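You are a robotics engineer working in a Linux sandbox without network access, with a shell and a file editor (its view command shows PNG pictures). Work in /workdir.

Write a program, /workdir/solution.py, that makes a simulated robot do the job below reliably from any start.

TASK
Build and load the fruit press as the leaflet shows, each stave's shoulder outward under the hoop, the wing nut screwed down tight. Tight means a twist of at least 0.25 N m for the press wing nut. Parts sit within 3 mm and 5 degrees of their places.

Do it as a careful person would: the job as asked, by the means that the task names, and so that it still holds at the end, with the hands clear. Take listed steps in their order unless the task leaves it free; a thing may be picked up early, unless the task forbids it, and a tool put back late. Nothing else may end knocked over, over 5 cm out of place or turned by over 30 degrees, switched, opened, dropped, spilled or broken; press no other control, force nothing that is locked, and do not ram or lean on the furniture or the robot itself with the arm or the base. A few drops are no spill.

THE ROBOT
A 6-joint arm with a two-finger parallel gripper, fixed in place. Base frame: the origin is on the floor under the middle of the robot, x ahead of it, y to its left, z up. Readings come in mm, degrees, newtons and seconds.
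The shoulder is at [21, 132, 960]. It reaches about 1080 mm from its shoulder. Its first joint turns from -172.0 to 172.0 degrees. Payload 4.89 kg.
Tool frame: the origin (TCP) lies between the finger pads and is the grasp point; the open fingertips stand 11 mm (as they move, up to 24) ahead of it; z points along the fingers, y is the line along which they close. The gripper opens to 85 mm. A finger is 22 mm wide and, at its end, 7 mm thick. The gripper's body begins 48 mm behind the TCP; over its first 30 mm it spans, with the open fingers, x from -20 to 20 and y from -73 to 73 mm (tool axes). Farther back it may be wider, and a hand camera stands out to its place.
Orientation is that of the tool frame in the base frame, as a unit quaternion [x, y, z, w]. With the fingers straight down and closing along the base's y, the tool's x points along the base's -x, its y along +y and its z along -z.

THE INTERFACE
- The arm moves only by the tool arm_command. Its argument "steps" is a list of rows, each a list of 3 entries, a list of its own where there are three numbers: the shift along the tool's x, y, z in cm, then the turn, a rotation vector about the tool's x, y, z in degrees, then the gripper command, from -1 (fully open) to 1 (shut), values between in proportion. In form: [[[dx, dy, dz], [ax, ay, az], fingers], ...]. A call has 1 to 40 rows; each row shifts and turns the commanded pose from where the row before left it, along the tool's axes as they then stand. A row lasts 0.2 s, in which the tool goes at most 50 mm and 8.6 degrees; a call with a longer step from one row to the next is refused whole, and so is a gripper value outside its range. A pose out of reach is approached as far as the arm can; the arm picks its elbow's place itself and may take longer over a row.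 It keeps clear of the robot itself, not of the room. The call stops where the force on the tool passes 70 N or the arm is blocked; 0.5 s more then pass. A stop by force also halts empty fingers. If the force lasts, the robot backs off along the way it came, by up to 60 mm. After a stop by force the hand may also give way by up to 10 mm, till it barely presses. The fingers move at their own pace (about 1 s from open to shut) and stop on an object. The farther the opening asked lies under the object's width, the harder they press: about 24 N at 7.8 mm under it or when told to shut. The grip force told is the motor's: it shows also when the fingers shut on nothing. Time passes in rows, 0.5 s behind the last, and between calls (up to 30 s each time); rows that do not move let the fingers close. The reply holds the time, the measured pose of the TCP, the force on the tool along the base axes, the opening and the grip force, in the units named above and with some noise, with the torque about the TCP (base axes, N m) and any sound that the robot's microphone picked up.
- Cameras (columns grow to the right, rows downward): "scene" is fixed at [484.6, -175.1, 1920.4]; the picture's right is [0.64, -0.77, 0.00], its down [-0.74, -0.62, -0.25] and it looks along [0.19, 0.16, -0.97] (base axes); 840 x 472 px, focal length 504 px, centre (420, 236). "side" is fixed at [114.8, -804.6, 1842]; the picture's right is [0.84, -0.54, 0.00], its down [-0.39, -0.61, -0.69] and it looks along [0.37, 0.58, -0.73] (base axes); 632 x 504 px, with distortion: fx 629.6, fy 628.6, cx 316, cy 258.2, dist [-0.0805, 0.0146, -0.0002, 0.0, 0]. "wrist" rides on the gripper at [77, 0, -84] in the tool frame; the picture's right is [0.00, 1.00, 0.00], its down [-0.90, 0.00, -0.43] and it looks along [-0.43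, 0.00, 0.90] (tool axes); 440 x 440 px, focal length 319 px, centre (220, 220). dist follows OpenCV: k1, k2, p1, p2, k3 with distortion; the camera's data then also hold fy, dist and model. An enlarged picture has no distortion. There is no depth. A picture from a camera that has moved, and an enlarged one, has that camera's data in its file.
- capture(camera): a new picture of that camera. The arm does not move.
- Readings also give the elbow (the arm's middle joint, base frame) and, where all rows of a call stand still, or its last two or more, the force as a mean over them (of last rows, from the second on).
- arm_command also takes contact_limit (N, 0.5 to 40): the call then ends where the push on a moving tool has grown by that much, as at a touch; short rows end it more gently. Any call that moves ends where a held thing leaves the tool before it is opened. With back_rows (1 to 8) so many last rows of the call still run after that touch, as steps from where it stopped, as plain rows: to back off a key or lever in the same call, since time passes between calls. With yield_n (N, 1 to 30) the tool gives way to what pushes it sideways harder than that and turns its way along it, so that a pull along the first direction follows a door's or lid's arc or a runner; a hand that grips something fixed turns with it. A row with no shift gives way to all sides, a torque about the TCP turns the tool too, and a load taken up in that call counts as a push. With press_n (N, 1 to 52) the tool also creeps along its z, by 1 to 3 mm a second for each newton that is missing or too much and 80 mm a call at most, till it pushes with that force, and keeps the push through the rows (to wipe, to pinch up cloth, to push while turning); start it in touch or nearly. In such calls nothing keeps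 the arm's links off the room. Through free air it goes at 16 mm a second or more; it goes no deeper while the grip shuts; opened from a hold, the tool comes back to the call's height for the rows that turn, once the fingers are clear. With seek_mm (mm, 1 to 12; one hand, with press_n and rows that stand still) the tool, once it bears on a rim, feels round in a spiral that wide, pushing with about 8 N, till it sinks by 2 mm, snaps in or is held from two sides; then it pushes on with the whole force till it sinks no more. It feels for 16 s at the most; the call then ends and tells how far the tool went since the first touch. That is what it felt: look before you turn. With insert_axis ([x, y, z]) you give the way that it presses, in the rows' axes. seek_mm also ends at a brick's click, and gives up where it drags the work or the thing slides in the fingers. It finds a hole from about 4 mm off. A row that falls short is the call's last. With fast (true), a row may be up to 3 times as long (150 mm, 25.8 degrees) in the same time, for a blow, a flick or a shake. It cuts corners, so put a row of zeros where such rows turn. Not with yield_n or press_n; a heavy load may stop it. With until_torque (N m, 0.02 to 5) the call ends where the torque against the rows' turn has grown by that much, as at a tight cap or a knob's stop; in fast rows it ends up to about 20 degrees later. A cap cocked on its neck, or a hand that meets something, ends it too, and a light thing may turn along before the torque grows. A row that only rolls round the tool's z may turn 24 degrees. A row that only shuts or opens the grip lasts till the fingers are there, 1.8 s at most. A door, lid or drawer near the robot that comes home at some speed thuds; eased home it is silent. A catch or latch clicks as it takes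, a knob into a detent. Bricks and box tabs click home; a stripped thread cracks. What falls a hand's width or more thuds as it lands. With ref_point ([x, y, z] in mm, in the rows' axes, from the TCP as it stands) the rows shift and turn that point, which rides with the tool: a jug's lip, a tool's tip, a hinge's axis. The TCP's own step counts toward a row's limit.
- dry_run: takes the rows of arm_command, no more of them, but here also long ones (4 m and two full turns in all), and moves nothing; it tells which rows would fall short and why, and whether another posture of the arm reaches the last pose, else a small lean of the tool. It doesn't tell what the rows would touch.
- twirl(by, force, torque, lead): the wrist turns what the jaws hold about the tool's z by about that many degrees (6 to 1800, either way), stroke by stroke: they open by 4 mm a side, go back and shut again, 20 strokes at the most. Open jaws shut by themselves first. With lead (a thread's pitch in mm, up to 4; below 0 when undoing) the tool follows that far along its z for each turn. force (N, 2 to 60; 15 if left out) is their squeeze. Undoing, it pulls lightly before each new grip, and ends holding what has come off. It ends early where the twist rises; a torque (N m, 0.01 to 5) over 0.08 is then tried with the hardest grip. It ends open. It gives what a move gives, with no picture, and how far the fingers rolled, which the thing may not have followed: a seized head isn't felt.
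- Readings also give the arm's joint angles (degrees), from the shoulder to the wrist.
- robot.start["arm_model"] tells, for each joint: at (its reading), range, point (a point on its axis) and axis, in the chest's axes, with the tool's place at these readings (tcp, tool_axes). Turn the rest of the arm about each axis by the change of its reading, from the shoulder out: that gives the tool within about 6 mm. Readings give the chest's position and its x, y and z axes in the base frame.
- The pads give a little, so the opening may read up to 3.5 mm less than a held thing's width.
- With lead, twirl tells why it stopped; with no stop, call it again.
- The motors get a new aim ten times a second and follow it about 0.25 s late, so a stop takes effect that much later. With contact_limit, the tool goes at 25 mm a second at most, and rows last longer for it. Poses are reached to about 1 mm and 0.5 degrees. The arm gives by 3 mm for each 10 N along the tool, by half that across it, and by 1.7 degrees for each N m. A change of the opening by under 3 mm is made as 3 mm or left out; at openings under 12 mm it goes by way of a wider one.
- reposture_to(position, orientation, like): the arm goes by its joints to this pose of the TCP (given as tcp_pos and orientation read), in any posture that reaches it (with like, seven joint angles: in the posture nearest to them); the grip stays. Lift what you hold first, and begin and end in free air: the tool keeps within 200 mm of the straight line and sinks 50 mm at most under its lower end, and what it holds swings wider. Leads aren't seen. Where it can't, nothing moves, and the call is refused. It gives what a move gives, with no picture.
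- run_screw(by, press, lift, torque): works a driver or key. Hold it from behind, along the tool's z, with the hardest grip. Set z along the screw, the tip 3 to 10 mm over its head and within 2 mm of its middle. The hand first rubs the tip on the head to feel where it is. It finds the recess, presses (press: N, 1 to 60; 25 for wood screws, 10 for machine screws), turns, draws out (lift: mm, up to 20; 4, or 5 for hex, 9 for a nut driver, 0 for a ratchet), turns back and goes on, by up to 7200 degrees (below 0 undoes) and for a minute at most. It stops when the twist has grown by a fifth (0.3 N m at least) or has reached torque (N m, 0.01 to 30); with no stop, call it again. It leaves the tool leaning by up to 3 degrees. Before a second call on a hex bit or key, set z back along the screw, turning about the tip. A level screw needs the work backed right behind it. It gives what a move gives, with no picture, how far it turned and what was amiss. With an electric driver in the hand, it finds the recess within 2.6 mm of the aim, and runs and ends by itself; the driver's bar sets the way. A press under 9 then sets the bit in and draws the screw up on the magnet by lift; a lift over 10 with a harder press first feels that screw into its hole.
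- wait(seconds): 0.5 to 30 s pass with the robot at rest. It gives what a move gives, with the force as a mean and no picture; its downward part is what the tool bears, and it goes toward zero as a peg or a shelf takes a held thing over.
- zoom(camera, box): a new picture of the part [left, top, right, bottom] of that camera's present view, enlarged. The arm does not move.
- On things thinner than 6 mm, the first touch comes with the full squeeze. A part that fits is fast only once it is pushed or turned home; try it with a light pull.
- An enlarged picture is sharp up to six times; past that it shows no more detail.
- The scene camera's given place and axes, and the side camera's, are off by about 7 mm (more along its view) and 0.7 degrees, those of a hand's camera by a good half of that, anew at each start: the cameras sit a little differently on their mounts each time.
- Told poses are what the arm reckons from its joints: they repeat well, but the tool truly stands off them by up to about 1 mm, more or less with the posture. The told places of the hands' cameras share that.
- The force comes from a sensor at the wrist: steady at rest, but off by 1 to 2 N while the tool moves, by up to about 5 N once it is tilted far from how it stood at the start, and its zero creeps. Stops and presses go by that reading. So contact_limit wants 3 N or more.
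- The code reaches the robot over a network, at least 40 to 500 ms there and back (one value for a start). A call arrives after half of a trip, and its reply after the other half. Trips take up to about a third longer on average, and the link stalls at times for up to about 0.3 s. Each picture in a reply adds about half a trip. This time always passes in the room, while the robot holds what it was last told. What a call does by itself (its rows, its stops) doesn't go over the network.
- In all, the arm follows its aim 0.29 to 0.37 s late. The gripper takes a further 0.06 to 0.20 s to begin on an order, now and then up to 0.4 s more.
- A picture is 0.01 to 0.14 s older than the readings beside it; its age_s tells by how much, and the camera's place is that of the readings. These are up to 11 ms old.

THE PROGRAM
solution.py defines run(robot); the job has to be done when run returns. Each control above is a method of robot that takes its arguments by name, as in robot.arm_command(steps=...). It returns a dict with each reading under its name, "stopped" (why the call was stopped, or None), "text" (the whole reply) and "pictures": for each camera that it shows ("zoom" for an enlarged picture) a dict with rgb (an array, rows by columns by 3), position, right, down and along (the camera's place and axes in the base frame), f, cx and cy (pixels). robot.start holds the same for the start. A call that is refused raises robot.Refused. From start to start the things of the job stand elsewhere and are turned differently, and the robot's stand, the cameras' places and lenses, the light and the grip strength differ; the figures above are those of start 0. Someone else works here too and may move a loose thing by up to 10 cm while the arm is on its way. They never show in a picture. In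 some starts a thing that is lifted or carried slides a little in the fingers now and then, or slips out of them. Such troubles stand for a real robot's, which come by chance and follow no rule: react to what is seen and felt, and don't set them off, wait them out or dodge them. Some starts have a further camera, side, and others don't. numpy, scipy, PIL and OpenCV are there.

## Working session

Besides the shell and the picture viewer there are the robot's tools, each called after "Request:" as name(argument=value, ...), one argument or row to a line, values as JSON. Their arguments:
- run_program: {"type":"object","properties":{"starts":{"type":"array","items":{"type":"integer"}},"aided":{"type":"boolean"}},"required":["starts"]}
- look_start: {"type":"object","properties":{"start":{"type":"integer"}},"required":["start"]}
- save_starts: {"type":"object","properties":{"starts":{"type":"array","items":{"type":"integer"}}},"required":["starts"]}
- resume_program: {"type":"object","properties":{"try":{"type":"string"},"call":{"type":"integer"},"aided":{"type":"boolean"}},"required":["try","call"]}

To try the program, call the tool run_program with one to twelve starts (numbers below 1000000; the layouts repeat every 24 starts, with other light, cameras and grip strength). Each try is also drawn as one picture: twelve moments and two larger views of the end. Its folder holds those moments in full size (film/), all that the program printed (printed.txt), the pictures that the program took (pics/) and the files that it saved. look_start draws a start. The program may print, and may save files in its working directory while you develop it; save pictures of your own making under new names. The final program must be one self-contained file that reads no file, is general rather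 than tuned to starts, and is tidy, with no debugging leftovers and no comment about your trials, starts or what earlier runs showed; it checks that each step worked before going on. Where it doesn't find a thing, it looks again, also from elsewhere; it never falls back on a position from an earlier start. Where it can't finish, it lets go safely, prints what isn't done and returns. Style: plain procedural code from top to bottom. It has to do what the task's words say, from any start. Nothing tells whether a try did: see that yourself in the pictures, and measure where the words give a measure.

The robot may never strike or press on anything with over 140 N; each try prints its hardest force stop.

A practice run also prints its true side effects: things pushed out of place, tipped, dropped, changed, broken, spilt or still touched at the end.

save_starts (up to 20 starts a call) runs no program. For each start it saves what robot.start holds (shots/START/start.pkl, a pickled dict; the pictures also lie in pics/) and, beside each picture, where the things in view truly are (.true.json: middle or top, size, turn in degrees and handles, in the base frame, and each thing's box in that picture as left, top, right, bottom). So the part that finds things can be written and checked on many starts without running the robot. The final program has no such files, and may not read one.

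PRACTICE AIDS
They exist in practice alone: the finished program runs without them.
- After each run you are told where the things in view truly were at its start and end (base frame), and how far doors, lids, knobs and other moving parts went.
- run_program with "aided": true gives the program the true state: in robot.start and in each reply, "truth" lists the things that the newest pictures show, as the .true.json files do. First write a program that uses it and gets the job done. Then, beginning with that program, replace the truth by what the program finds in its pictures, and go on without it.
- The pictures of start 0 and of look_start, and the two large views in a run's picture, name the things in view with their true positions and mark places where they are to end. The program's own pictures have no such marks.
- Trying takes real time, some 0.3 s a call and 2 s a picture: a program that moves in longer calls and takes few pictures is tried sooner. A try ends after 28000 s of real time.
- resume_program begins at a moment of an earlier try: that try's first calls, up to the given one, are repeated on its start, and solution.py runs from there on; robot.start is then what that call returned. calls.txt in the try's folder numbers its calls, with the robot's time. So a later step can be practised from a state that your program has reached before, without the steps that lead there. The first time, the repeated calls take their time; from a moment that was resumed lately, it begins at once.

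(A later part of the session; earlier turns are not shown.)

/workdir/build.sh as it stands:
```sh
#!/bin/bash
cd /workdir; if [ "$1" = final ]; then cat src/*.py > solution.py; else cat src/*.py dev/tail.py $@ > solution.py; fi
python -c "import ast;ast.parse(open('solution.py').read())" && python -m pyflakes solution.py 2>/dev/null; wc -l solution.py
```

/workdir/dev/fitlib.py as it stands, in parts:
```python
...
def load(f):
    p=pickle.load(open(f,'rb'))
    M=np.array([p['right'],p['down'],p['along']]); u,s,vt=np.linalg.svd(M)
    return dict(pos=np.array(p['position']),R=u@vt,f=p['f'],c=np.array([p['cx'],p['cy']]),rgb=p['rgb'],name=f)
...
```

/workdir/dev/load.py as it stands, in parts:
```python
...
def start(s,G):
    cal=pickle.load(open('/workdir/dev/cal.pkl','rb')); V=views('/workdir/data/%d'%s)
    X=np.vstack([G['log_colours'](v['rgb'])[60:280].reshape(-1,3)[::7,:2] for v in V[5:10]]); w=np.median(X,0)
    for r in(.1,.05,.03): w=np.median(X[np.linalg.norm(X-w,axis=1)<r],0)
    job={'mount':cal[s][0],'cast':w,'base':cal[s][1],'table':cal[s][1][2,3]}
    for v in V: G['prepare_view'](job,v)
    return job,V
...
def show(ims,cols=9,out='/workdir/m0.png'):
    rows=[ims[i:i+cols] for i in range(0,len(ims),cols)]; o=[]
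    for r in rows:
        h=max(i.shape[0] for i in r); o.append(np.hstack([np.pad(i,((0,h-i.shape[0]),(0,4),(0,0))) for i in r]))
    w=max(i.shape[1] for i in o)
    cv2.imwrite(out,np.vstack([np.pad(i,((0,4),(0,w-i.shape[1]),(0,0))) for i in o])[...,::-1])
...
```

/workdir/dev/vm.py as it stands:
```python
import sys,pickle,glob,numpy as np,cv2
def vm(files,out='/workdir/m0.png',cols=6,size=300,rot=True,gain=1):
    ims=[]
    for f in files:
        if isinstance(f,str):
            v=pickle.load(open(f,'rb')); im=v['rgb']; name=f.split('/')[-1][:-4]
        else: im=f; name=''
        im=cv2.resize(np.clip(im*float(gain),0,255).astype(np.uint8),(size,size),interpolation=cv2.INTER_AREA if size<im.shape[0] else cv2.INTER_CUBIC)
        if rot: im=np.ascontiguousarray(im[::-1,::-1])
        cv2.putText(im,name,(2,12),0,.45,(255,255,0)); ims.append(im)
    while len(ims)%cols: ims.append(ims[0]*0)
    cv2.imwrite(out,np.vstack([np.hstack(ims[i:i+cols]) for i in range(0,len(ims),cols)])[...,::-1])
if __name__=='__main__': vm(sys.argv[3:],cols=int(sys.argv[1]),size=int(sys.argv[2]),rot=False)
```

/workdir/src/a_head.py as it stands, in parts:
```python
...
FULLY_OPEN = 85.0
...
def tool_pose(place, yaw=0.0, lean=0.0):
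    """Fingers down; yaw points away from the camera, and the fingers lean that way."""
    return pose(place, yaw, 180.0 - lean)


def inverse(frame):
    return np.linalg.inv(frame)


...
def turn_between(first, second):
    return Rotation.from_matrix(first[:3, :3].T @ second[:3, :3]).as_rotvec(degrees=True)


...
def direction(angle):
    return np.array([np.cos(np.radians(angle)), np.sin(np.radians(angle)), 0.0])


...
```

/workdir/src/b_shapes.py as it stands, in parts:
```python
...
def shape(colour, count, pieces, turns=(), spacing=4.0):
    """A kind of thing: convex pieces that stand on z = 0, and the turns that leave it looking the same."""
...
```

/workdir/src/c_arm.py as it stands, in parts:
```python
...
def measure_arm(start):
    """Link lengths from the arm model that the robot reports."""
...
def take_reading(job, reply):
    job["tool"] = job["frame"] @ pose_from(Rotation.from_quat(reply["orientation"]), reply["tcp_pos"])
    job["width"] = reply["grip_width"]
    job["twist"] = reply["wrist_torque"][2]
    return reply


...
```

```bash
cd /workdir; ./lg 034 . 220 | head -70
```

```text
#23 calibrate True base [705.7 -4.9 740.5][-87.5 -0. 0.] s0.50 [1.9 -6. -4.5 -0.3 0. -0.1] frame 65.4
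#24 !! {'out of reach, approached as far as the arm can': "row 20 (row 20: the arm would meet the robot's body; short by 14.0 mm and 3.0 degrees)"} [-96.7, -720.9, 1053.6] w 85.3
#26 !! {'out of reach, approached as far as the arm can': "row 1 (row 1: the arm would meet the robot's body; short by 20.0 mm and 6.0 degrees)"} [-96.3, -721.0, 1053.6] w 85.3
#47 survey 14s short ['board'] ba49 sp0 le66 ra78 bo95 pu91 pu90 st89 st93 st56 st91 st94 st91 st94 st91 st86 st50 bl85 bl93 bl93 bl85 wi89 ho64
#48 !! {'out of reach, approached as far as the arm can': "row 8 (row 8: the arm would meet the robot's body; short by 19.0 mm and 4.0 degrees)"} [-229.0, -757.3, 1065.0] w 85.3
#50 !! {'out of reach, approached as far as the arm can': "row 1 (row 1: the arm would meet the robot's body; short by 35.0 mm and 6.0 degrees)"} [-228.7, -757.7, 1064.5] w 85.3
#52 !! {'out of reach, approached as far as the arm can': "row 1 (row 1: the arm would meet the robot's body; short by 44.0 mm and 5.0 degrees)"} [-228.6, -757.7, 1064.5] w 85.3
#54 !! {'out of reach, approached as far as the arm can': "row 1 (row 1: the arm would meet the robot's body; short by 22.0 mm and 2.0 degrees)"} [-226.9, -757.4, 1064.4] w 85.3
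#71 survey 15s short ['stave'] ba49 sp0 le66 ra78 bo95 pu89 pu90 st93 st95 st70 st91 st94 st89 st91 st95 st84 bl93 bl90 bl94 bl86 wi89 ho66 bo55
#75 inspect 1s [787. 136.] [73, 75] pu89 st94 st91 st60 st88 st95 
#80 TAKE True pulp bundle [786.9 136. 740.5][-72.9 0. -0.] s0.89 grip [-0.3 -25. 67.3][-90. 15. -180.] w40 o62 c5.8 -> 0 w 39.6
#82 carry True 0.9s [736. -28. 878.]
#83 held pu [0. -0. 0.][-0. 0. 0.] w 39.6 err 
#85 lower False [-0.1 -0.2 11.9]
#87 held pu [-0. -0. 0.][-0. 0. 0.] w 39.6 err 
#89 lower False [0.8 0.2 11.8]
#91 held pu [-0. -0. -0.][-0. 0. 0.] w 39.6 err 
#93 lower False [0.4 -0.8 12.]
#95 held pu [0. 0. -0.][-0. 0. -0.] w 39.6 err 
#97 lower False [0.4 -0.3 12.]
#99 held pu [0. 0. 0.][-0. 0. 0.] w 39.6 err 
#101 lower False [-0.2 -0.7 11.9]
#103 held pu [0. 0. 0.][-0. 0. 0.] w 39.6 err 
#105 lower False [0.3 0.3 11.6]
#109 carry True 1.2s [555. 490. 820.]
#110 held pu [-0. -0. 0.][0. 0. 0.] w 39.6 err 
#112 lower True [-0.3 0.1 0.]
#114 put_aside pulp bundle [555.4 515.2 740.5][0.3 -0.4 0.1] s0.50
#118 inspect 1s [537. 191.] [116, 118] pu80 bo93 st93 st96 st83 st95 
#123 TAKE True pulp bundle [536.3 192.3 740.5][115.5 0. 0.] s0.81 grip [-0.3 25. 67.3][-90. -15. -180.] w40 o62 c5.9 -> 1 w 40.0
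#125 carry True 0.5s [678. -30. 878.]
#126 held pu [-0. 0. 0.][0. 0. -0.] w 40.0 err 
#128 lower False [0.1 0.2 12.1]
#130 held pu [-0. -0. 0.][-0. 0. -0.] w 40.0 err 
#132 lower False [-0.7 0.2 11.8]
#134 held pu [-0. 0. 0.][-0. 0. -0.] w 40.0 err 
#136 lower False [0.3 -0.6 11.9]
#138 held pu [0. 0. 0.][-0. 0. -0.] w 40.0 err 
#140 lower False [-0.9 -0.3 11.9]
#142 held pu [-0. 0. 0.][-0. 0. -0.] w 40.0 err 
#144 lower False [0.5 -0.2 11.9]
#146 held pu [-0. 0. 0.][-0. 0. -0.] w 39.6 err 
#148 lower False [0.1 0.2 12.]
#152 carry True 1.0s [680. 570. 819.]
#153 held pu [0. 0. -0.][-0. 0. -0.] w 39.6 err 
#155 lower True [-0. -0.5 0.]
#157 put_aside pulp bundle [680.7 544.7 740.6][-0.2 -0.1 -0.1] s0.50
#161 inspect 1s [555. 515.] [159, 161] pu93 pu91 
#166 TAKE True pulp bundle [555.6 515.1 740.5][0.8 -0. -0.] s0.93 grip [-0.3 -25. 67.3][90. -15. 180.] w40 o62 c7.3 -> 0 w 39.6
#169 carry True 1.1s [736. -29. 877.]
#170 held pu [-0. 0. -0.][-0. 0. 0.] w 39.6 err 
#172 lower False [-0.8 0.1 12.1]
#174 held pu [-0. -0. 0.][-0. 0. -0.] w 39.6 err 
#176 lower False [0.5 0.7 12.3]
#178 held pu [0. -0. -0.][-0. 0. 0.] w 39.6 err 
#180 lower False [0.3 -0.7 12.]
#182 held pu [-0. 0. 0.][0. 0. 0.] w 39.6 err 
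#184 lower False [-0.5 0.4 12.2]
#186 held pu [-0. 0. 0.][0. 0. 0.] w 39.6 err 
#188 lower False [0.1 -0.3 12.]
#190 held pu [-0. 0. 0.][0. 0. 0.] w 39.6 err 
#192 lower False [0.5 -0.2 12.]
#196 carry True 0.9s [516. 470. 820.]
#197 held pu [-0. -0. -0.][-0. 0. -0.] w 39.6 err 
#199 lower True [0.4 0.2 -0.]
#201 put_aside pulp bundle [516.1 495.3 740.5][-0. 0.1 -0.1] s0.50
#205 inspect 0s [516. 495.] [203, 205] pu92 st95 
#210 TAKE True pulp bundle [516.4 495.1 740.5][0.5 -0. -0.] s0.93 grip [-0.3 -25. 67.3][90. -15. 180.] w40 o62 c7.3 -> 0 w 39.6
#213 carry True 0.9s [736. -28. 879.]
#214 held pu [-0. 0. 0.][0. 0. 0.] w 39.6 err 
```

View /workdir/runs/034_start38/film.png

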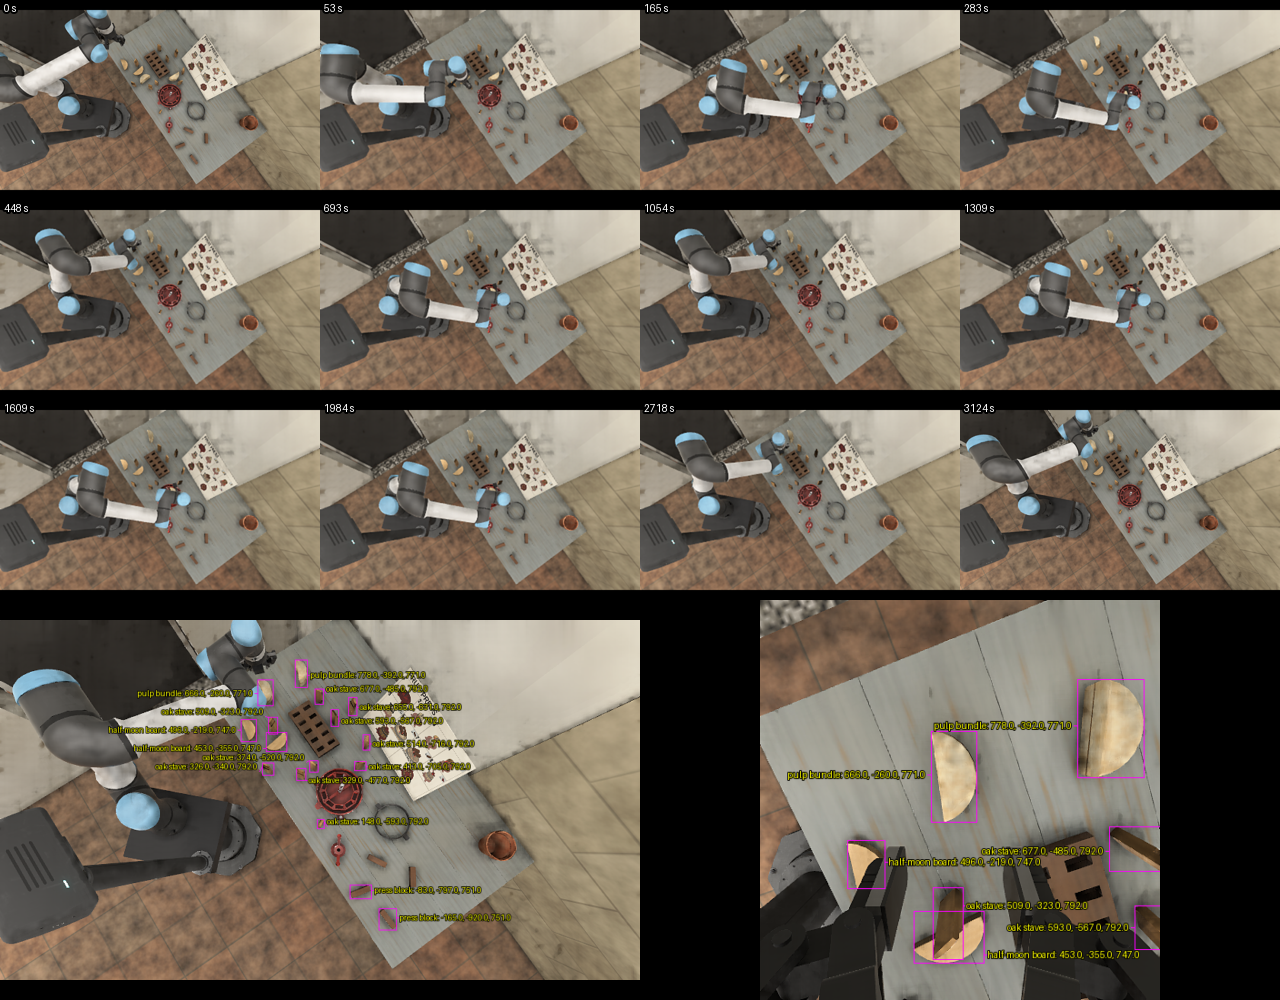

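```bash
cd /workdir && cat dev/t9.py; ls runs/034_start38 | head -30; head -24 runs/034_start38/calls.log | cut -c1-200; ls shots/38 shots/38/pics 2>/dev/null
```

```text
from load import *
exec(source()); G=globals(); ims=[]
for a in sys.argv[1:]:
    r,n=a.split(':'); d=glob.glob('/workdir/runs/%s*'%r)[0]
    v=pickle.load(open(d+'/v%04d.pkl'%int(n),'rb')); job=v['job']; prepare_view(job,v)
    T=[t for t in job['things'] if t['kind'] not in ('base','spindle')]
    ims.append(overlay(v,T,G,int(os.environ.get('K',1))))
    if os.environ.get('L'): ims.append(labels(v))
show(ims,4)
calls.log
calls.txt
film
film.png
log.txt
pics
printed.txt
solution.py
v0003.pkl
v0005.pkl
v0007.pkl
v0009.pkl
v0011.pkl
v0013.pkl
v0015.pkl
v0017.pkl
v0019.pkl
v0021.pkl
v0023.pkl
v0025.pkl
v0027.pkl
v0029.pkl
v0031.pkl
v0033.pkl
v0035.pkl
v0037.pkl
v0039.pkl
v0041.pkl
v0043.pkl
v0045.pkl
#1 arm_ {'steps': 2} t1.1 p[489.1, -237.3, 1116.0] F[-0.1, 0.0, 0.0] T[0.0, -0.01, 0.0] w85.3/0.1  
#2 arm_ {'steps': 11} t4.1 p[399.4, -465.3, 1116.4] F[0.2, 0.2, 0.0] T[-0.03, 0.04, -0.02] w85.3/0.0  
#3 capt {'camera': 'wrist'} tNone pNone FNone TNone wNone/None  
#4 arm_ {'steps': 6} t6.5 p[257.9, -563.4, 1115.8] F[0.3, -0.1, -0.8] T[-0.01, 0.03, 0.0] w85.3/0.0  
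#5 capt {'camera': 'wrist'} tNone pNone FNone TNone wNone/None  
#6 arm_ {'steps': 6} t8.8 p[90.7, -606.9, 1115.9] F[0.7, -0.2, -0.4] T[0.04, 0.11, -0.01] w85.3/0.0  
#7 capt {'camera': 'wrist'} tNone pNone FNone TNone wNone/None  
#8 arm_ {'steps': 23} t14.8 p[248.7, -677.5, 972.5] F[0.5, -0.3, 0.1] T[0.03, 0.06, 0.01] w85.3/0.0  
#9 zoom {'camera': 'wrist', 'box': [97, 97, 341, 341]} tNone pNone FNone TNone wNone/None  
#10 arm_ {'steps': 19} t19.7 p[363.2, -537.1, 1026.8] F[0.0, -0.4, -0.5] T[0.04, -0.02, 0.0] w85.3/0.1  
#11 zoom {'camera': 'wrist', 'box': [10, 107, 216, 313]} tNone pNone FNone TNone wNone/None  
#12 arm_ {'steps': 10} t22.8 p[294.0, -658.1, 1058.5] F[0.6, 0.3, -0.4] T[-0.01, 0.11, 0.0] w85.3/0.1  
#13 zoom {'camera': 'wrist', 'box': [122, 124, 314, 316]} tNone pNone FNone TNone wNone/None  
#14 arm_ {'steps': 10} t25.8 p[276.8, -609.3, 963.4] F[0.3, -0.8, 0.0] T[0.11, 0.04, 0.0] w85.3/0.1  
#15 zoom {'camera': 'wrist', 'box': [94, 94, 346, 346]} tNone pNone FNone TNone wNone/None  
#16 arm_ {'steps': 10} t28.9 p[248.7, -533.5, 944.9] F[0.1, -0.4, -0.7] T[-0.01, 0.01, 0.04] w85.3/0.0  
#17 zoom {'camera': 'wrist', 'box': [103, 101, 339, 337]} tNone pNone FNone TNone wNone/None  
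#18 arm_ {'steps': 12} t32.4 p[170.1, -628.5, 1026.6] F[0.5, -0.4, -0.6] T[0.05, 0.07, 0.0] w85.3/0.1  
#19 zoom {'camera': 'wrist', 'box': [220, 90, 430, 300]} tNone pNone FNone TNone wNone/None  
#20 arm_ {'steps': 17} t36.9 p[336.3, -628.4, 973.0] F[0.0, -0.2, 0.3] T[0.03, 0.0, 0.0] w85.3/0.0  
#21 zoom {'camera': 'wrist', 'box': [97, 97, 341, 341]} tNone pNone FNone TNone wNone/None  
#22 arm_ {'steps': 13} t40.7 p[328.1, -688.9, 972.9] F[0.4, 0.0, -0.3] T[-0.03, 0.06, -0.03] w85.3/0.0  
#23 zoom {'camera': 'wrist', 'box': [97, 98, 341, 342]} tNone pNone FNone TNone wNone/None  
#24 arm_ {'steps': 26} t46.1 p[-96.7, -720.9, 1053.6] F[0.5, -0.4, -0.1] T[0.06, 0.08, 0.0] w85.3/0.1  {'out of reach, approached as far as the arm can': "row 20 (row 20: the arm would meet the robot'
shots/38:
pics
start.pkl

shots/38/pics:
000_scene.json
000_scene.png
000_scene.true.json
000_side.json
000_side.png
000_side.true.json
000_wrist.json
000_wrist.png
000_wrist.true.json
```

```bash
cd /workdir/dev && cat load.py && python - <<'E'
from load import *
import cv2
ims=[]
for n in (3,5,7,9,11,13,15,17,19,21,23):
    v=pickle.load(open('/workdir/runs/034_start38/v%04d.pkl'%n,'rb')); ims.append(v['rgb'])
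show(ims,4)
E
cat /workdir/shots/38/pics/000_scene.true.json | python -c "
import json,sys
for t in json.load(sys.stdin): print(t)" | cut -c1-200 | head -40
```

```text
import sys,glob,pickle,os,time
import numpy as np
np.set_printoptions(suppress=True,precision=2,linewidth=170)
sys.path.insert(0,'/workdir/dev')
from vm import vm
def source(names='abcdefghijk'):
    return ''.join(open(f).read() for f in sorted(glob.glob('/workdir/src/*.py')) if os.path.basename(f)[0] in names)
def views(d): return [dict(pickle.load(open(f,'rb')),name=f) for f in sorted(glob.glob(str(d)+'/v*.pkl'))]
import cv2
def truth_things(V,G):
    T={}
    for v in V:
        for t in v['truth'] or []: T[(t['name'],tuple(t['centre']))]=t
    o=[]
    for t in T.values():
        k={'oak stave':'stave','pulp bundle':'pulp bundle','half-moon board':'board','press block':'block'}[t['name']]
        o.append({'kind':k,'pose':G['pose']((t['centre'][0],t['centre'][1],t['foot_top_z'][0]),t['yaw'])})
    return o
def overlay(v,things,G,k=2,gain=1.2):
    im=cv2.resize(np.clip(v['rgb']*gain,0,255).astype(np.uint8),None,fx=k,fy=k,interpolation=cv2.INTER_CUBIC)
    for t in things:
        if np.abs(G['project'](v,G['middle_of'](t))-220).max()>400: continue
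        P,N=G['outline'](t,v)
        for u in G['project'](v,P): cv2.circle(im,tuple(np.round(((u+.5)*k-.5)*16).astype(int).tolist()),14,(0,255,0),-1,cv2.LINE_AA,4)
    return im
PAL={'table':(128,128,128),'dark':(0,0,0),'white':(255,255,255),'red':(255,0,0),'pale':(255,255,120),'oak':(0,200,0),'brown':(0,80,255)}
def labels(v):
    im=sum(v['colours'][k][...,None]*np.array(c) for k,c in PAL.items())
    return (im*(.4+.6*v['clear'][...,None])+(1-v['clear'][...,None])*np.array([60,0,60])).clip(0,255).astype(np.uint8)
def start(s,G):
    cal=pickle.load(open('/workdir/dev/cal.pkl','rb')); V=views('/workdir/data/%d'%s)
    X=np.vstack([G['log_colours'](v['rgb'])[60:280].reshape(-1,3)[::7,:2] for v in V[5:10]]); w=np.median(X,0)
    for r in(.1,.05,.03): w=np.median(X[np.linalg.norm(X-w,axis=1)<r],0)
    job={'mount':cal[s][0],'cast':w,'base':cal[s][1],'table':cal[s][1][2,3]}
    for v in V: G['prepare_view'](job,v)
    return job,V
def rect(v,G,o,ex,ey,xr,yr,res,grid=10,gain=1.2):
    xs=np.arange(xr[0],xr[1],res); ys=np.arange(yr[1],yr[0],-res); X,Y=np.meshgrid(xs,ys)
    P=np.array(o,float)+X[...,None]*np.array(ex,float)+Y[...,None]*np.array(ey,float)
    u=G['project'](v,P).astype(np.float32)
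    im=cv2.remap(v['rgb'],u[...,0],u[...,1],cv2.INTER_CUBIC)
    im=np.clip(im*float(gain),0,255).astype(np.uint8); ov=im.copy()
    for x in np.arange(np.ceil(xr[0]/grid)*grid,xr[1],grid):
        i=int(round((x-xr[0])/res)); cv2.line(ov,(i,0),(i,9999),(0,255,0),1); cv2.putText(im,'%g'%x,(i+1,12),0,.35,(255,255,0))
    for y in np.arange(np.ceil(yr[0]/grid)*grid,yr[1],grid):
        i=int(round((yr[1]-y)/res)); cv2.line(ov,(0,i),(9999,i),(0,255,0),1); cv2.putText(im,'%g'%y,(1,i-2),0,.35,(255,255,0))
    return cv2.addWeighted(im,.8,ov,.2,0)
def show(ims,cols=9,out='/workdir/m0.png'):
    rows=[ims[i:i+cols] for i in range(0,len(ims),cols)]; o=[]
    for r in rows:
        h=max(i.shape[0] for i in r); o.append(np.hstack([np.pad(i,((0,h-i.shape[0]),(0,4),(0,0))) for i in r]))
    w=max(i.shape[1] for i in o)
    cv2.imwrite(out,np.vstack([np.pad(i,((0,4),(0,w-i.shape[1]),(0,0))) for i in o])[...,::-1])
def old_views(d,names,G,tool_from=True):
    o={}
    for n in names:
        p=pickle.load(open('/workdir/runs/%s/%s.pkl'%(d,n),'rb')); v=G['make_view'](p,None,85)
        v['tool']=v['told']@np.linalg.inv(G['camera_pose'](np.eye(4))); o[n]=v
    return o
time_s
things
```

View /workdir/m0.png

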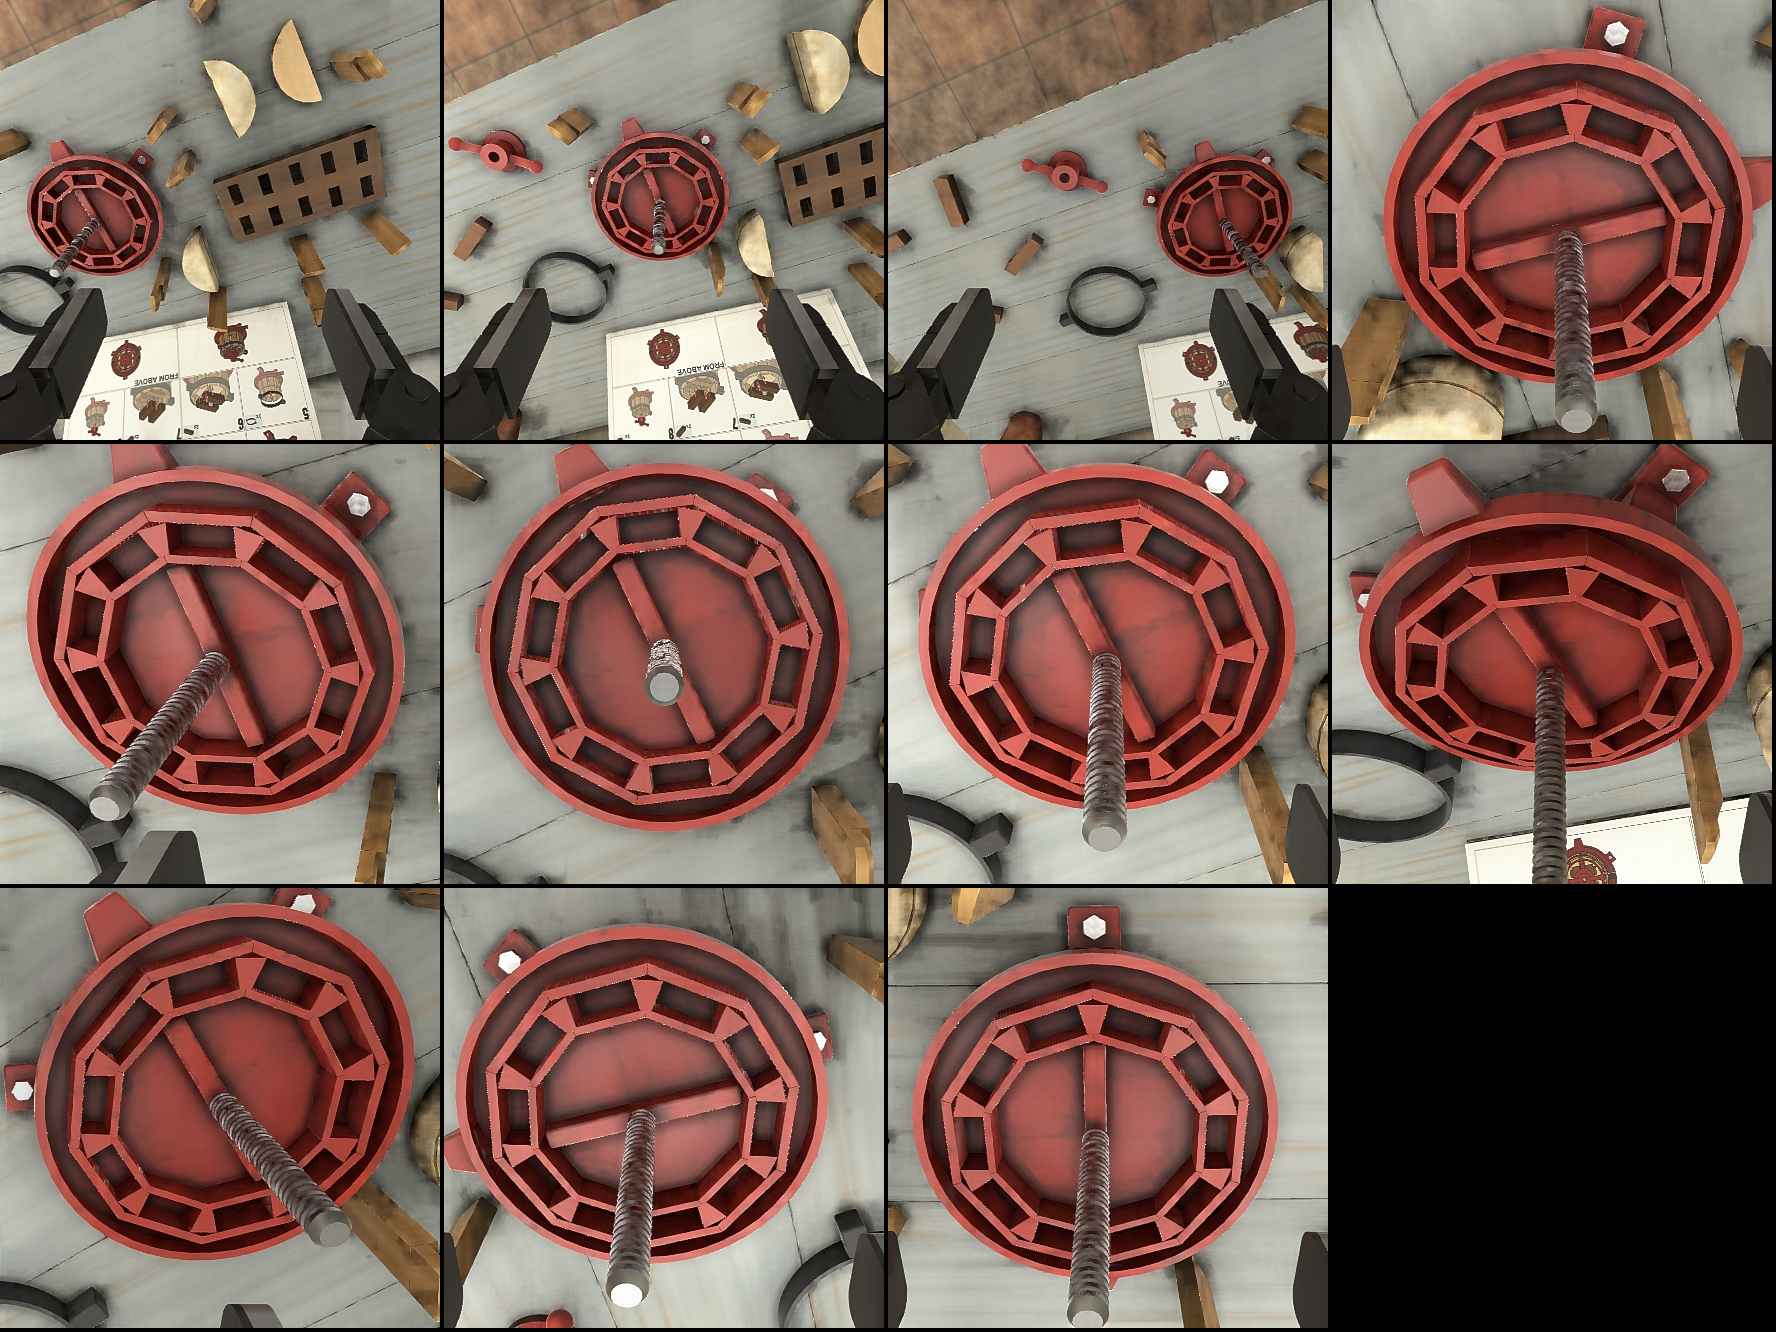

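```bash
cd /workdir && python - <<'E'
import pickle,json,numpy as np
np.set_printoptions(suppress=True,precision=1,linewidth=200)
for s in list(range(16))+[38]:
    try: d=pickle.load(open('shots/%d/start.pkl'%s,'rb'))
    except Exception as e: print(s,e); continue
    sc=d['pictures']['scene']; eye=np.array(sc['position']); al=np.array(sc['along'])
    p=eye+al*(d['tcp_pos'][2]-400-eye[2])/al[2]
    print(s,d['tcp_pos'],d['joint angles'],d['chest position'],np.array(d['chest axes'])[0], p, round(np.degrees(np.arctan2(p[1],p[0]))))
print(d['arm_model']); print(d['text'])
for t in json.load(open('shots/38/pics/000_scene.true.json'))['things']: print(t['name'],t['centre'])
E
grep -h "body" runs/034*/calls.log | cut -c1-260 | head -8; grep -l "robot's body" runs/*/calls.log
```

```text
0 [467.8, 260.7, 1203.8] [16.5, -3.0, 0.0, 84.0, 81.0, 90.0, 16.5] [-0.0, 0.1, 960.0] [1. 0. 0.] [707.8  10.3 803.8] 1
1 [549.9, -53.9, 1121.9] [-22.1, -2.4, 0.0, 95.5, 93.2, 89.9, -22.0] [0.2, -0.1, 960.0] [1. 0. 0.] [ 720.  -122.4  721.9] -10
2 [502.8, -246.8, 1140.3] [-44.5, -0.4, 0.0, 90.8, 90.4, 90.0, -45.0] [0.0, -0.2, 960.0] [1. 0. 0.] [702.3  34.  740.3] 3
3 [393.8, 279.9, 1172.7] [22.1, -10.3, 0.0, 94.9, 84.6, 90.0, 22.1] [-0.1, 0.1, 960.0] [1. 0. 0.] [674.5  38.6 772.7] 3
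4 [318.7, 332.6, 1108.6] [33.6, -12.4, 0.0, 106.0, 93.5, 90.0, 33.5] [-0.1, 0.2, 960.1] [1. 0. 0.] [605.1  34.2 708.6] 3
5 [360.0, -314.8, 1195.9] [-64.3, -9.9, 0.0, 91.2, 81.1, 90.0, -64.4] [0.0, 0.1, 959.9] [1. 0. 0.] [571.8  34.  795.9] 3
6 [483.7, -279.4, 1203.5] [-48.7, 0.3, 0.0, 80.8, 81.1, 90.0, -48.8] [-0.1, 0.2, 960.0] [1. 0. 0.] [724.4  65.6 803.5] 5
7 [500.2, -253.8, 1196.4] [-45.3, 0.2, 0.0, 81.9, 82.2, 90.0, -45.2] [0.0, 0.1, 960.3] [1. 0. 0.] [667.9  61.3 796.4] 5
8 [599.3, 33.5, 1146.2] [-10.9, 4.2, 0.0, 85.2, 89.4, 89.9, -10.8] [0.0, -0.0, 960.0] [1. 0. 0.] [671.  107.1 746.2] 9
9 [630.4, -48.1, 1104.3] [-18.4, 9.0, 0.0, 85.9, 94.8, 90.0, -18.4] [0.1, 0.3, 960.0] [1. 0. 0.] [733.8  41.6 704.3] 3
10 [413.6, 180.8, 1105.6] [7.4, -16.1, 0.0, 109.1, 93.1, 90.1, 7.4] [-0.0, 0.0, 960.0] [1. 0. 0.] [853.   51.3 705.6] 3
11 [485.8, 311.1, 1114.2] [21.5, 2.6, 0.0, 91.6, 94.2, 90.1, 21.6] [0.1, -0.1, 960.0] [1. 0. 0.] [729.9  10.4 714.2] 1
12 [419.8, 142.5, 1209.2] [1.4, -16.4, 0.0, 94.1, 77.8, 90.0, 1.4] [-0.0, 0.1, 960.1] [1. 0. 0.] [ 671.  -103.2  809.2] -9
13 [557.2, -16.9, 1111.8] [-17.6, -1.6, 0.0, 96.2, 94.6, 90.0, -17.5] [-0.0, 0.1, 960.3] [1. 0. 0.] [564.1 -73.3 711.8] -7
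14 [84.8, -478.2, 1180.0] [-103.3, -4.0, 0.0, 88.5, 84.3, 90.0, -103.4] [-0.1, 0.1, 960.1] [1. 0. 0.] [ 247.6 -582.5  780. ] -67
15 [544.4, 271.3, 1104.5] [15.3, 6.5, 0.0, 88.7, 95.3, 90.0, 15.3] [-0.0, -0.0, 960.2] [1. 0. 0.] [781.5  -6.2 704.5] 0
38 [489.2, -237.1, 1116.0] [-44.8, -2.6, 0.0, 96.5, 93.9, 90.1, -44.8] [-0.1, -0.0, 960.2] [1. 0. 0.] [ 255.7 -557.7  716. ] -65
{'at': [-44.75, -2.63, 0.0, 96.51, 93.89, 90.12, -44.81], 'range': [[-170.0, 170.0], [-95.0, 112.0], [0.0, 0.0], [2.0, 164.0], [-66.0, 273.0], [-170.0, 170.0], [-175.0, 175.0]], 'point': [[60.0, 0.0, 0.0], [157.2, 98.0, 0.0], [157.2, 98.0, 0.0], [51.1, 18.7, 424.6], [328.8, -256.7, 398.0], [418.2, -166.5, 398.0], [489.1, -237.1, 298.0]], 'axis': [[0.0, 0.0, 1.0], [0.7041, 0.7101, 0.0], [0.0, 0.0, 0.0], [0.7041, 0.7101, 0.0], [-0.7041, -0.7101, 0.0], [-0.7101, 0.7041, -0.0002], [-0.0014, -0.0017, -1.0]], 'slides': [False, False, False, False, False, False, False], 'tcp': [488.9, -237.3, 156.0], 'tool_axes': [[-1.0, -0.001, 0.0014], [-0.001, 1.0, -0.0017], [-0.0014, -0.0017, -1.0]]}
time_s: 0.0
tcp_pos: [489.2, -237.1, 1116.0]
orientation: [-0.001, 1.0, -0.001, -0.001]
ft_force: [0.0, 0.0, 0.0]
wrist_torque: [0.0, 0.0, 0.0]
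grip_width: 85.3
finger_force: 0.1
joint angles: [-44.8, -2.6, 0.0, 96.5, 93.9, 90.1, -44.8]
elbow: [51.2, 18.8, 1385.0]
chest position: [-0.1, -0.0, 960.2]
chest axes: [[1.0, 0.0004, 0.0], [-0.0004, 1.0, 0.0], [0.0, 0.0, 1.0]]
oak stave [655.0, -631.0, 792.0]
oak stave [326.0, -340.0, 792.0]
oak stave [329.0, -477.0, 792.0]
oak stave [148.0, -593.0, 792.0]
oak stave [509.0, -323.0, 792.0]
oak stave [593.0, -567.0, 792.0]
oak stave [514.0, -716.0, 792.0]
oak stave [413.0, -705.0, 792.0]
oak stave [677.0, -485.0, 792.0]
oak stave [374.0, -520.0, 792.0]
pulp bundle [453.0, -658.0, 771.0]
half-moon board [453.0, -355.0, 747.0]
pulp bundle [398.0, -408.0, 771.0]
half-moon board [496.0, -219.0, 747.0]
press block [-83.0, -797.0, 751.0]
press block [-165.0, -920.0, 751.0]
#24 arm_ {'steps': 26} t46.1 p[-96.7, -720.9, 1053.6] F[0.5, -0.4, -0.1] T[0.06, 0.08, 0.0] w85.3/0.1  {'out of reach, approached as far as the arm can': "row 20 (row 20: the arm would meet the robot's body; short by 14.0 mm and 3.0 degrees)"}
#26 arm_ {'steps': 9} t47.4 p[-96.3, -721.0, 1053.6] F[0.7, -0.2, -0.2] T[0.04, 0.09, -0.01] w85.3/0.0  {'out of reach, approached as far as the arm can': "row 1 (row 1: the arm would meet the robot's body; short by 20.0 mm and 6.0 degrees)"}
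#48 arm_ {'steps': 16} t92.1 p[-229.0, -757.3, 1065.0] F[0.7, -0.3, -0.3] T[0.03, 0.06, -0.01] w85.3/0.0  {'out of reach, approached as far as the arm can': "row 8 (row 8: the arm would meet the robot's body; short by 19.0 mm and 4.0 degrees)"}
#50 arm_ {'steps': 11} t93.4 p[-228.7, -757.7, 1064.5] F[0.3, -0.3, -0.3] T[0.04, 0.02, -0.01] w85.3/0.0  {'out of reach, approached as far as the arm can': "row 1 (row 1: the arm would meet the robot's body; short by 35.0 mm and 6.0 degrees)"}
#52 arm_ {'steps': 15} t94.7 p[-228.6, -757.7, 1064.5] F[0.5, -0.2, -0.1] T[0.02, 0.05, -0.01] w85.3/0.1  {'out of reach, approached as far as the arm can': "row 1 (row 1: the arm would meet the robot's body; short by 44.0 mm and 5.0 degrees)"}
#54 arm_ {'steps': 22} t96.0 p[-226.9, -757.4, 1064.4] F[0.3, -0.4, 0.2] T[0.04, 0.04, 0.0] w85.3/0.1  {'out of reach, approached as far as the arm can': "row 1 (row 1: the arm would meet the robot's body; short by 22.0 mm and 2.0 degrees)"}
runs/034_start38/calls.log
```

```bash
cd /workdir && python - <<'E'
import cv2,numpy as np
a=cv2.imread('shots/38/pics/000_scene.png'); b=cv2.imread('shots/38/pics/000_side.png')
h=max(a.shape[0],b.shape[0])
cv2.imwrite('m0.png',np.hstack([np.pad(i,((0,h-i.shape[0]),(0,4),(0,0))) for i in (a,b)]))
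E
```

```text
(no output)
```

View /workdir/m0.png

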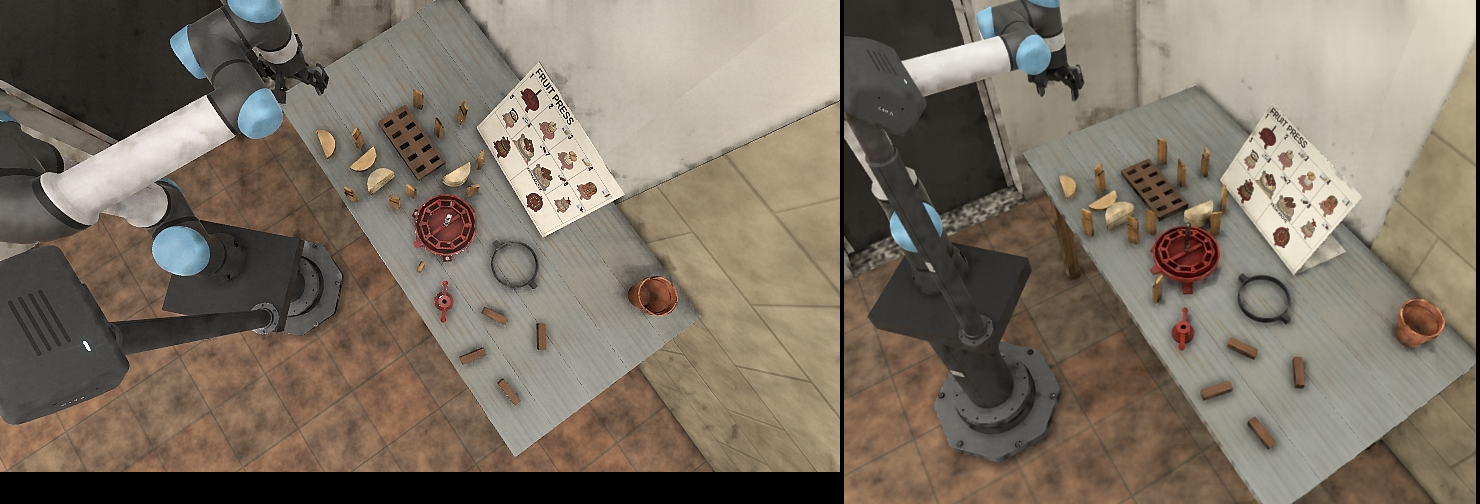

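```bash
cd /workdir && cat > dev/x_mast.py <<'E'

def _test(robot):
    job = {"robot": robot, "arm": measure_arm(robot.start), "frame": np.eye(4), "opening": FULLY_OPEN}
    take_reading(job, robot.start); job["aim"] = job["tool"]
    arm = job['arm']; out = []
    print(arm)
    for sign in (-1, 1):
      for r in (450, 600, 750, 900, 1000):
        for z in (770, 900, 1060):
            hs = sign * np.arange(70, 70 + 2 * 38, 2.0)
            stops = [job['tool']] + [tool_pose(np.r_[(arm['axis'] + r * direction(h))[:2], z], h) for h in np.r_[sign * 10, hs]]
            rows = [[((inverse(a) @ b)[:3, 3] / 10).tolist(), turn_between(a, b).tolist(), -1] for a, b in zip(stops, stops[1:])]
            try: t = robot._r.dry_run(steps=rows)
            except robot.Refused as e: print('refused', e); continue
            out.append((sign, r, z, stops[1:], t))
            print(sign, r, z, t['text'][:230].replace('\n', ' | '))
    _pk.dump((arm, out), open('mast.pkl', 'wb'))
E
./build.sh dev/x_mast.py
```

```text
1892 solution.py
```

Request:
run_program(
  starts=[38],
)

```text
start 38: the program ran to its end; ended at 6 s after 30 calls; force stops 0; side effects: none; picture: runs/035_start38/film.png
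truly, at the start (base frame, mm): oak stave middle [655.0, -631.0, 792.0], turned 122.0 degrees; oak stave middle [326.0, -340.0, 792.0], turned 164.0 degrees; oak stave middle [329.0, -477.0, 792.0], turned 167.0 degrees; oak stave middle [148.0, -593.0, 792.0], turned 74.0 degrees; oak stave middle [509.0, -323.0, 792.0], turned -109.0 degrees; oak stave middle [593.0, -567.0, 792.0], turned -48.0 degrees; oak stave middle [514.0, -716.0, 792.0], turned -79.0 degrees; oak stave middle [413.0, -705.0, 792.0], turned 23.0 degrees; oak stave middle [677.0, -485.0, 792.0], turned -15.0 degrees; oak stave middle [374.0, -520.0, 792.0], turned -25.0 degrees; pulp bundle middle [453.0, -658.0, 771.0], turned -139.0 degrees; half-moon board middle [453.0, -355.0, 747.0], turned -126.0 degrees; pulp bundle middle [398.0, -408.0, 771.0], turned 51.0 degrees; half-moon board middle [496.0, -219.0, 747.0], turned -57.0 degrees; press block middle [-83.0, -797.0, 751.0], turned -58.0 degrees; press block middle [-165.0, -920.0, 751.0], turned 48.0 degrees
truly, at the end (base frame, mm): oak stave middle [655.0, -631.0, 792.0], turned 122.0 degrees; oak stave middle [326.0, -340.0, 792.0], turned 164.0 degrees; oak stave middle [329.0, -477.0, 792.0], turned 167.0 degrees; oak stave middle [148.0, -593.0, 792.0], turned 74.0 degrees; oak stave middle [509.0, -323.0, 792.0], turned -109.0 degrees; oak stave middle [593.0, -567.0, 792.0], turned -48.0 degrees; oak stave middle [514.0, -716.0, 792.0], turned -79.0 degrees; oak stave middle [413.0, -705.0, 792.0], turned 23.0 degrees; oak stave middle [677.0, -485.0, 792.0], turned -15.0 degrees; oak stave middle [374.0, -520.0, 792.0], turned -25.0 degrees; pulp bundle middle [453.0, -658.0, 771.0], turned -139.0 degrees; half-moon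 board middle [453.0, -355.0, 747.0], turned -126.0 degrees; pulp bundle middle [398.0, -408.0, 771.0], turned 51.0 degrees; half-moon board middle [496.0, -219.0, 747.0], turned -57.0 degrees; press block middle [-83.0, -797.0, 751.0], turned -58.0 degrees; press block middle [-165.0, -920.0, 751.0], turned 48.0 degrees
 and 2.0 degrees; no clear posture reaches the last pose from here; it does with the tool turned by [-24.0, 18.0, 0.0] degrees about th
1 600 900 would fall short: row 37, 38, 39 (row 37: the arm would meet the robot's body; short by 14.0 mm and 1.0 degrees; no clear posture reaches the last pose from here; it does with the tool turned by [-12.0, 9.0, 0.0] degrees about the
1 600 1060 would fall short: row 37, 38, 39 (row 37: the arm would meet the robot's body; short by 16.0 mm and 2.0 degrees; another posture of the arm reaches the last pose)
1 750 770 would fall short: row 35, 36, 37, 38, 39 (row 35: the arm would meet the robot's body; short by 24.0 mm and 2.0 degrees; no clear posture reaches the last pose from here)
1 750 900 would fall short: row 35, 36, 37, 38, 39 (row 35: the arm would meet the robot's body; short by 17.0 mm and 1.0 degrees; no clear posture reaches the last pose from here)
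1 750 1060 would fall short: row 35, 36, 37, 38, 39 (row 35: the arm would meet the robot's body; short by 14.0 mm and 1.0 degrees; no clear posture reaches the last pose from here; it does with the tool turned by [-5.0, 30.0, 0.0] degrees a
1 900 770 would fall short: row 33, 34, 35, 36, 37, 38, 39 (row 33: the arm would meet the robot's body; short by 8.0 mm and 1.0 degrees; no clear posture reaches the last pose from here)
1 900 900 would fall short: row 33, 34, 35, 36, 37, 38, 39 (row 33: the arm would meet the robot's body; short by 7.0 mm and 0.0 degrees; no clear posture reaches the last pose from here)
1 900 1060 would fall short: row 1, 2, 3, 4, 5, 6, 7, 8, 9, 10, 11, 12, 13, 14, 15, 16, 17, 18, 19, 20, 21, 22, 23, 24, 25, 26, 27, 28, 29, 30, 31, 32, 33, 34, 35, 36, 37, 38, 39 (row 1: joint 3 at its end (1 is at the shoulder); short by 57
1 1000 770 would fall short: row 1, 2, 3, 4, 5, 6, 7, 8, 9, 10, 11, 12, 13, 14, 15, 16, 17, 18, 19, 20, 21, 22, 23, 24, 25, 26, 27, 28, 29, 30, 31, 32, 33, 34, 35, 36, 37, 38, 39 (row 1: joint 3 at its end (1 is at the shoulder); short by 98
1 1000 900 would fall short: row 1, 2, 3, 4, 5, 6, 7, 8, 9, 10, 11, 12, 13, 14, 15, 16, 17, 18, 19, 20, 21, 22, 23, 24, 25, 26, 27, 28, 29, 30, 31, 32, 33, 34, 35, 36, 37, 38, 39 (row 1: joint 3 at its end (1 is at the shoulder); short by 12
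1 1000 1060 would fall short: row 1, 2, 3, 4, 5, 6, 7, 8, 9, 10, 11, 12, 13, 14, 15, 16, 17, 18, 19, 20, 21, 22, 23, 24, 25, 26, 27, 28, 29, 30, 31, 32, 33, 34, 35, 36, 37, 38, 39 (row 1: joint 3 at its end (1 is at the shoulder); short by 17
```

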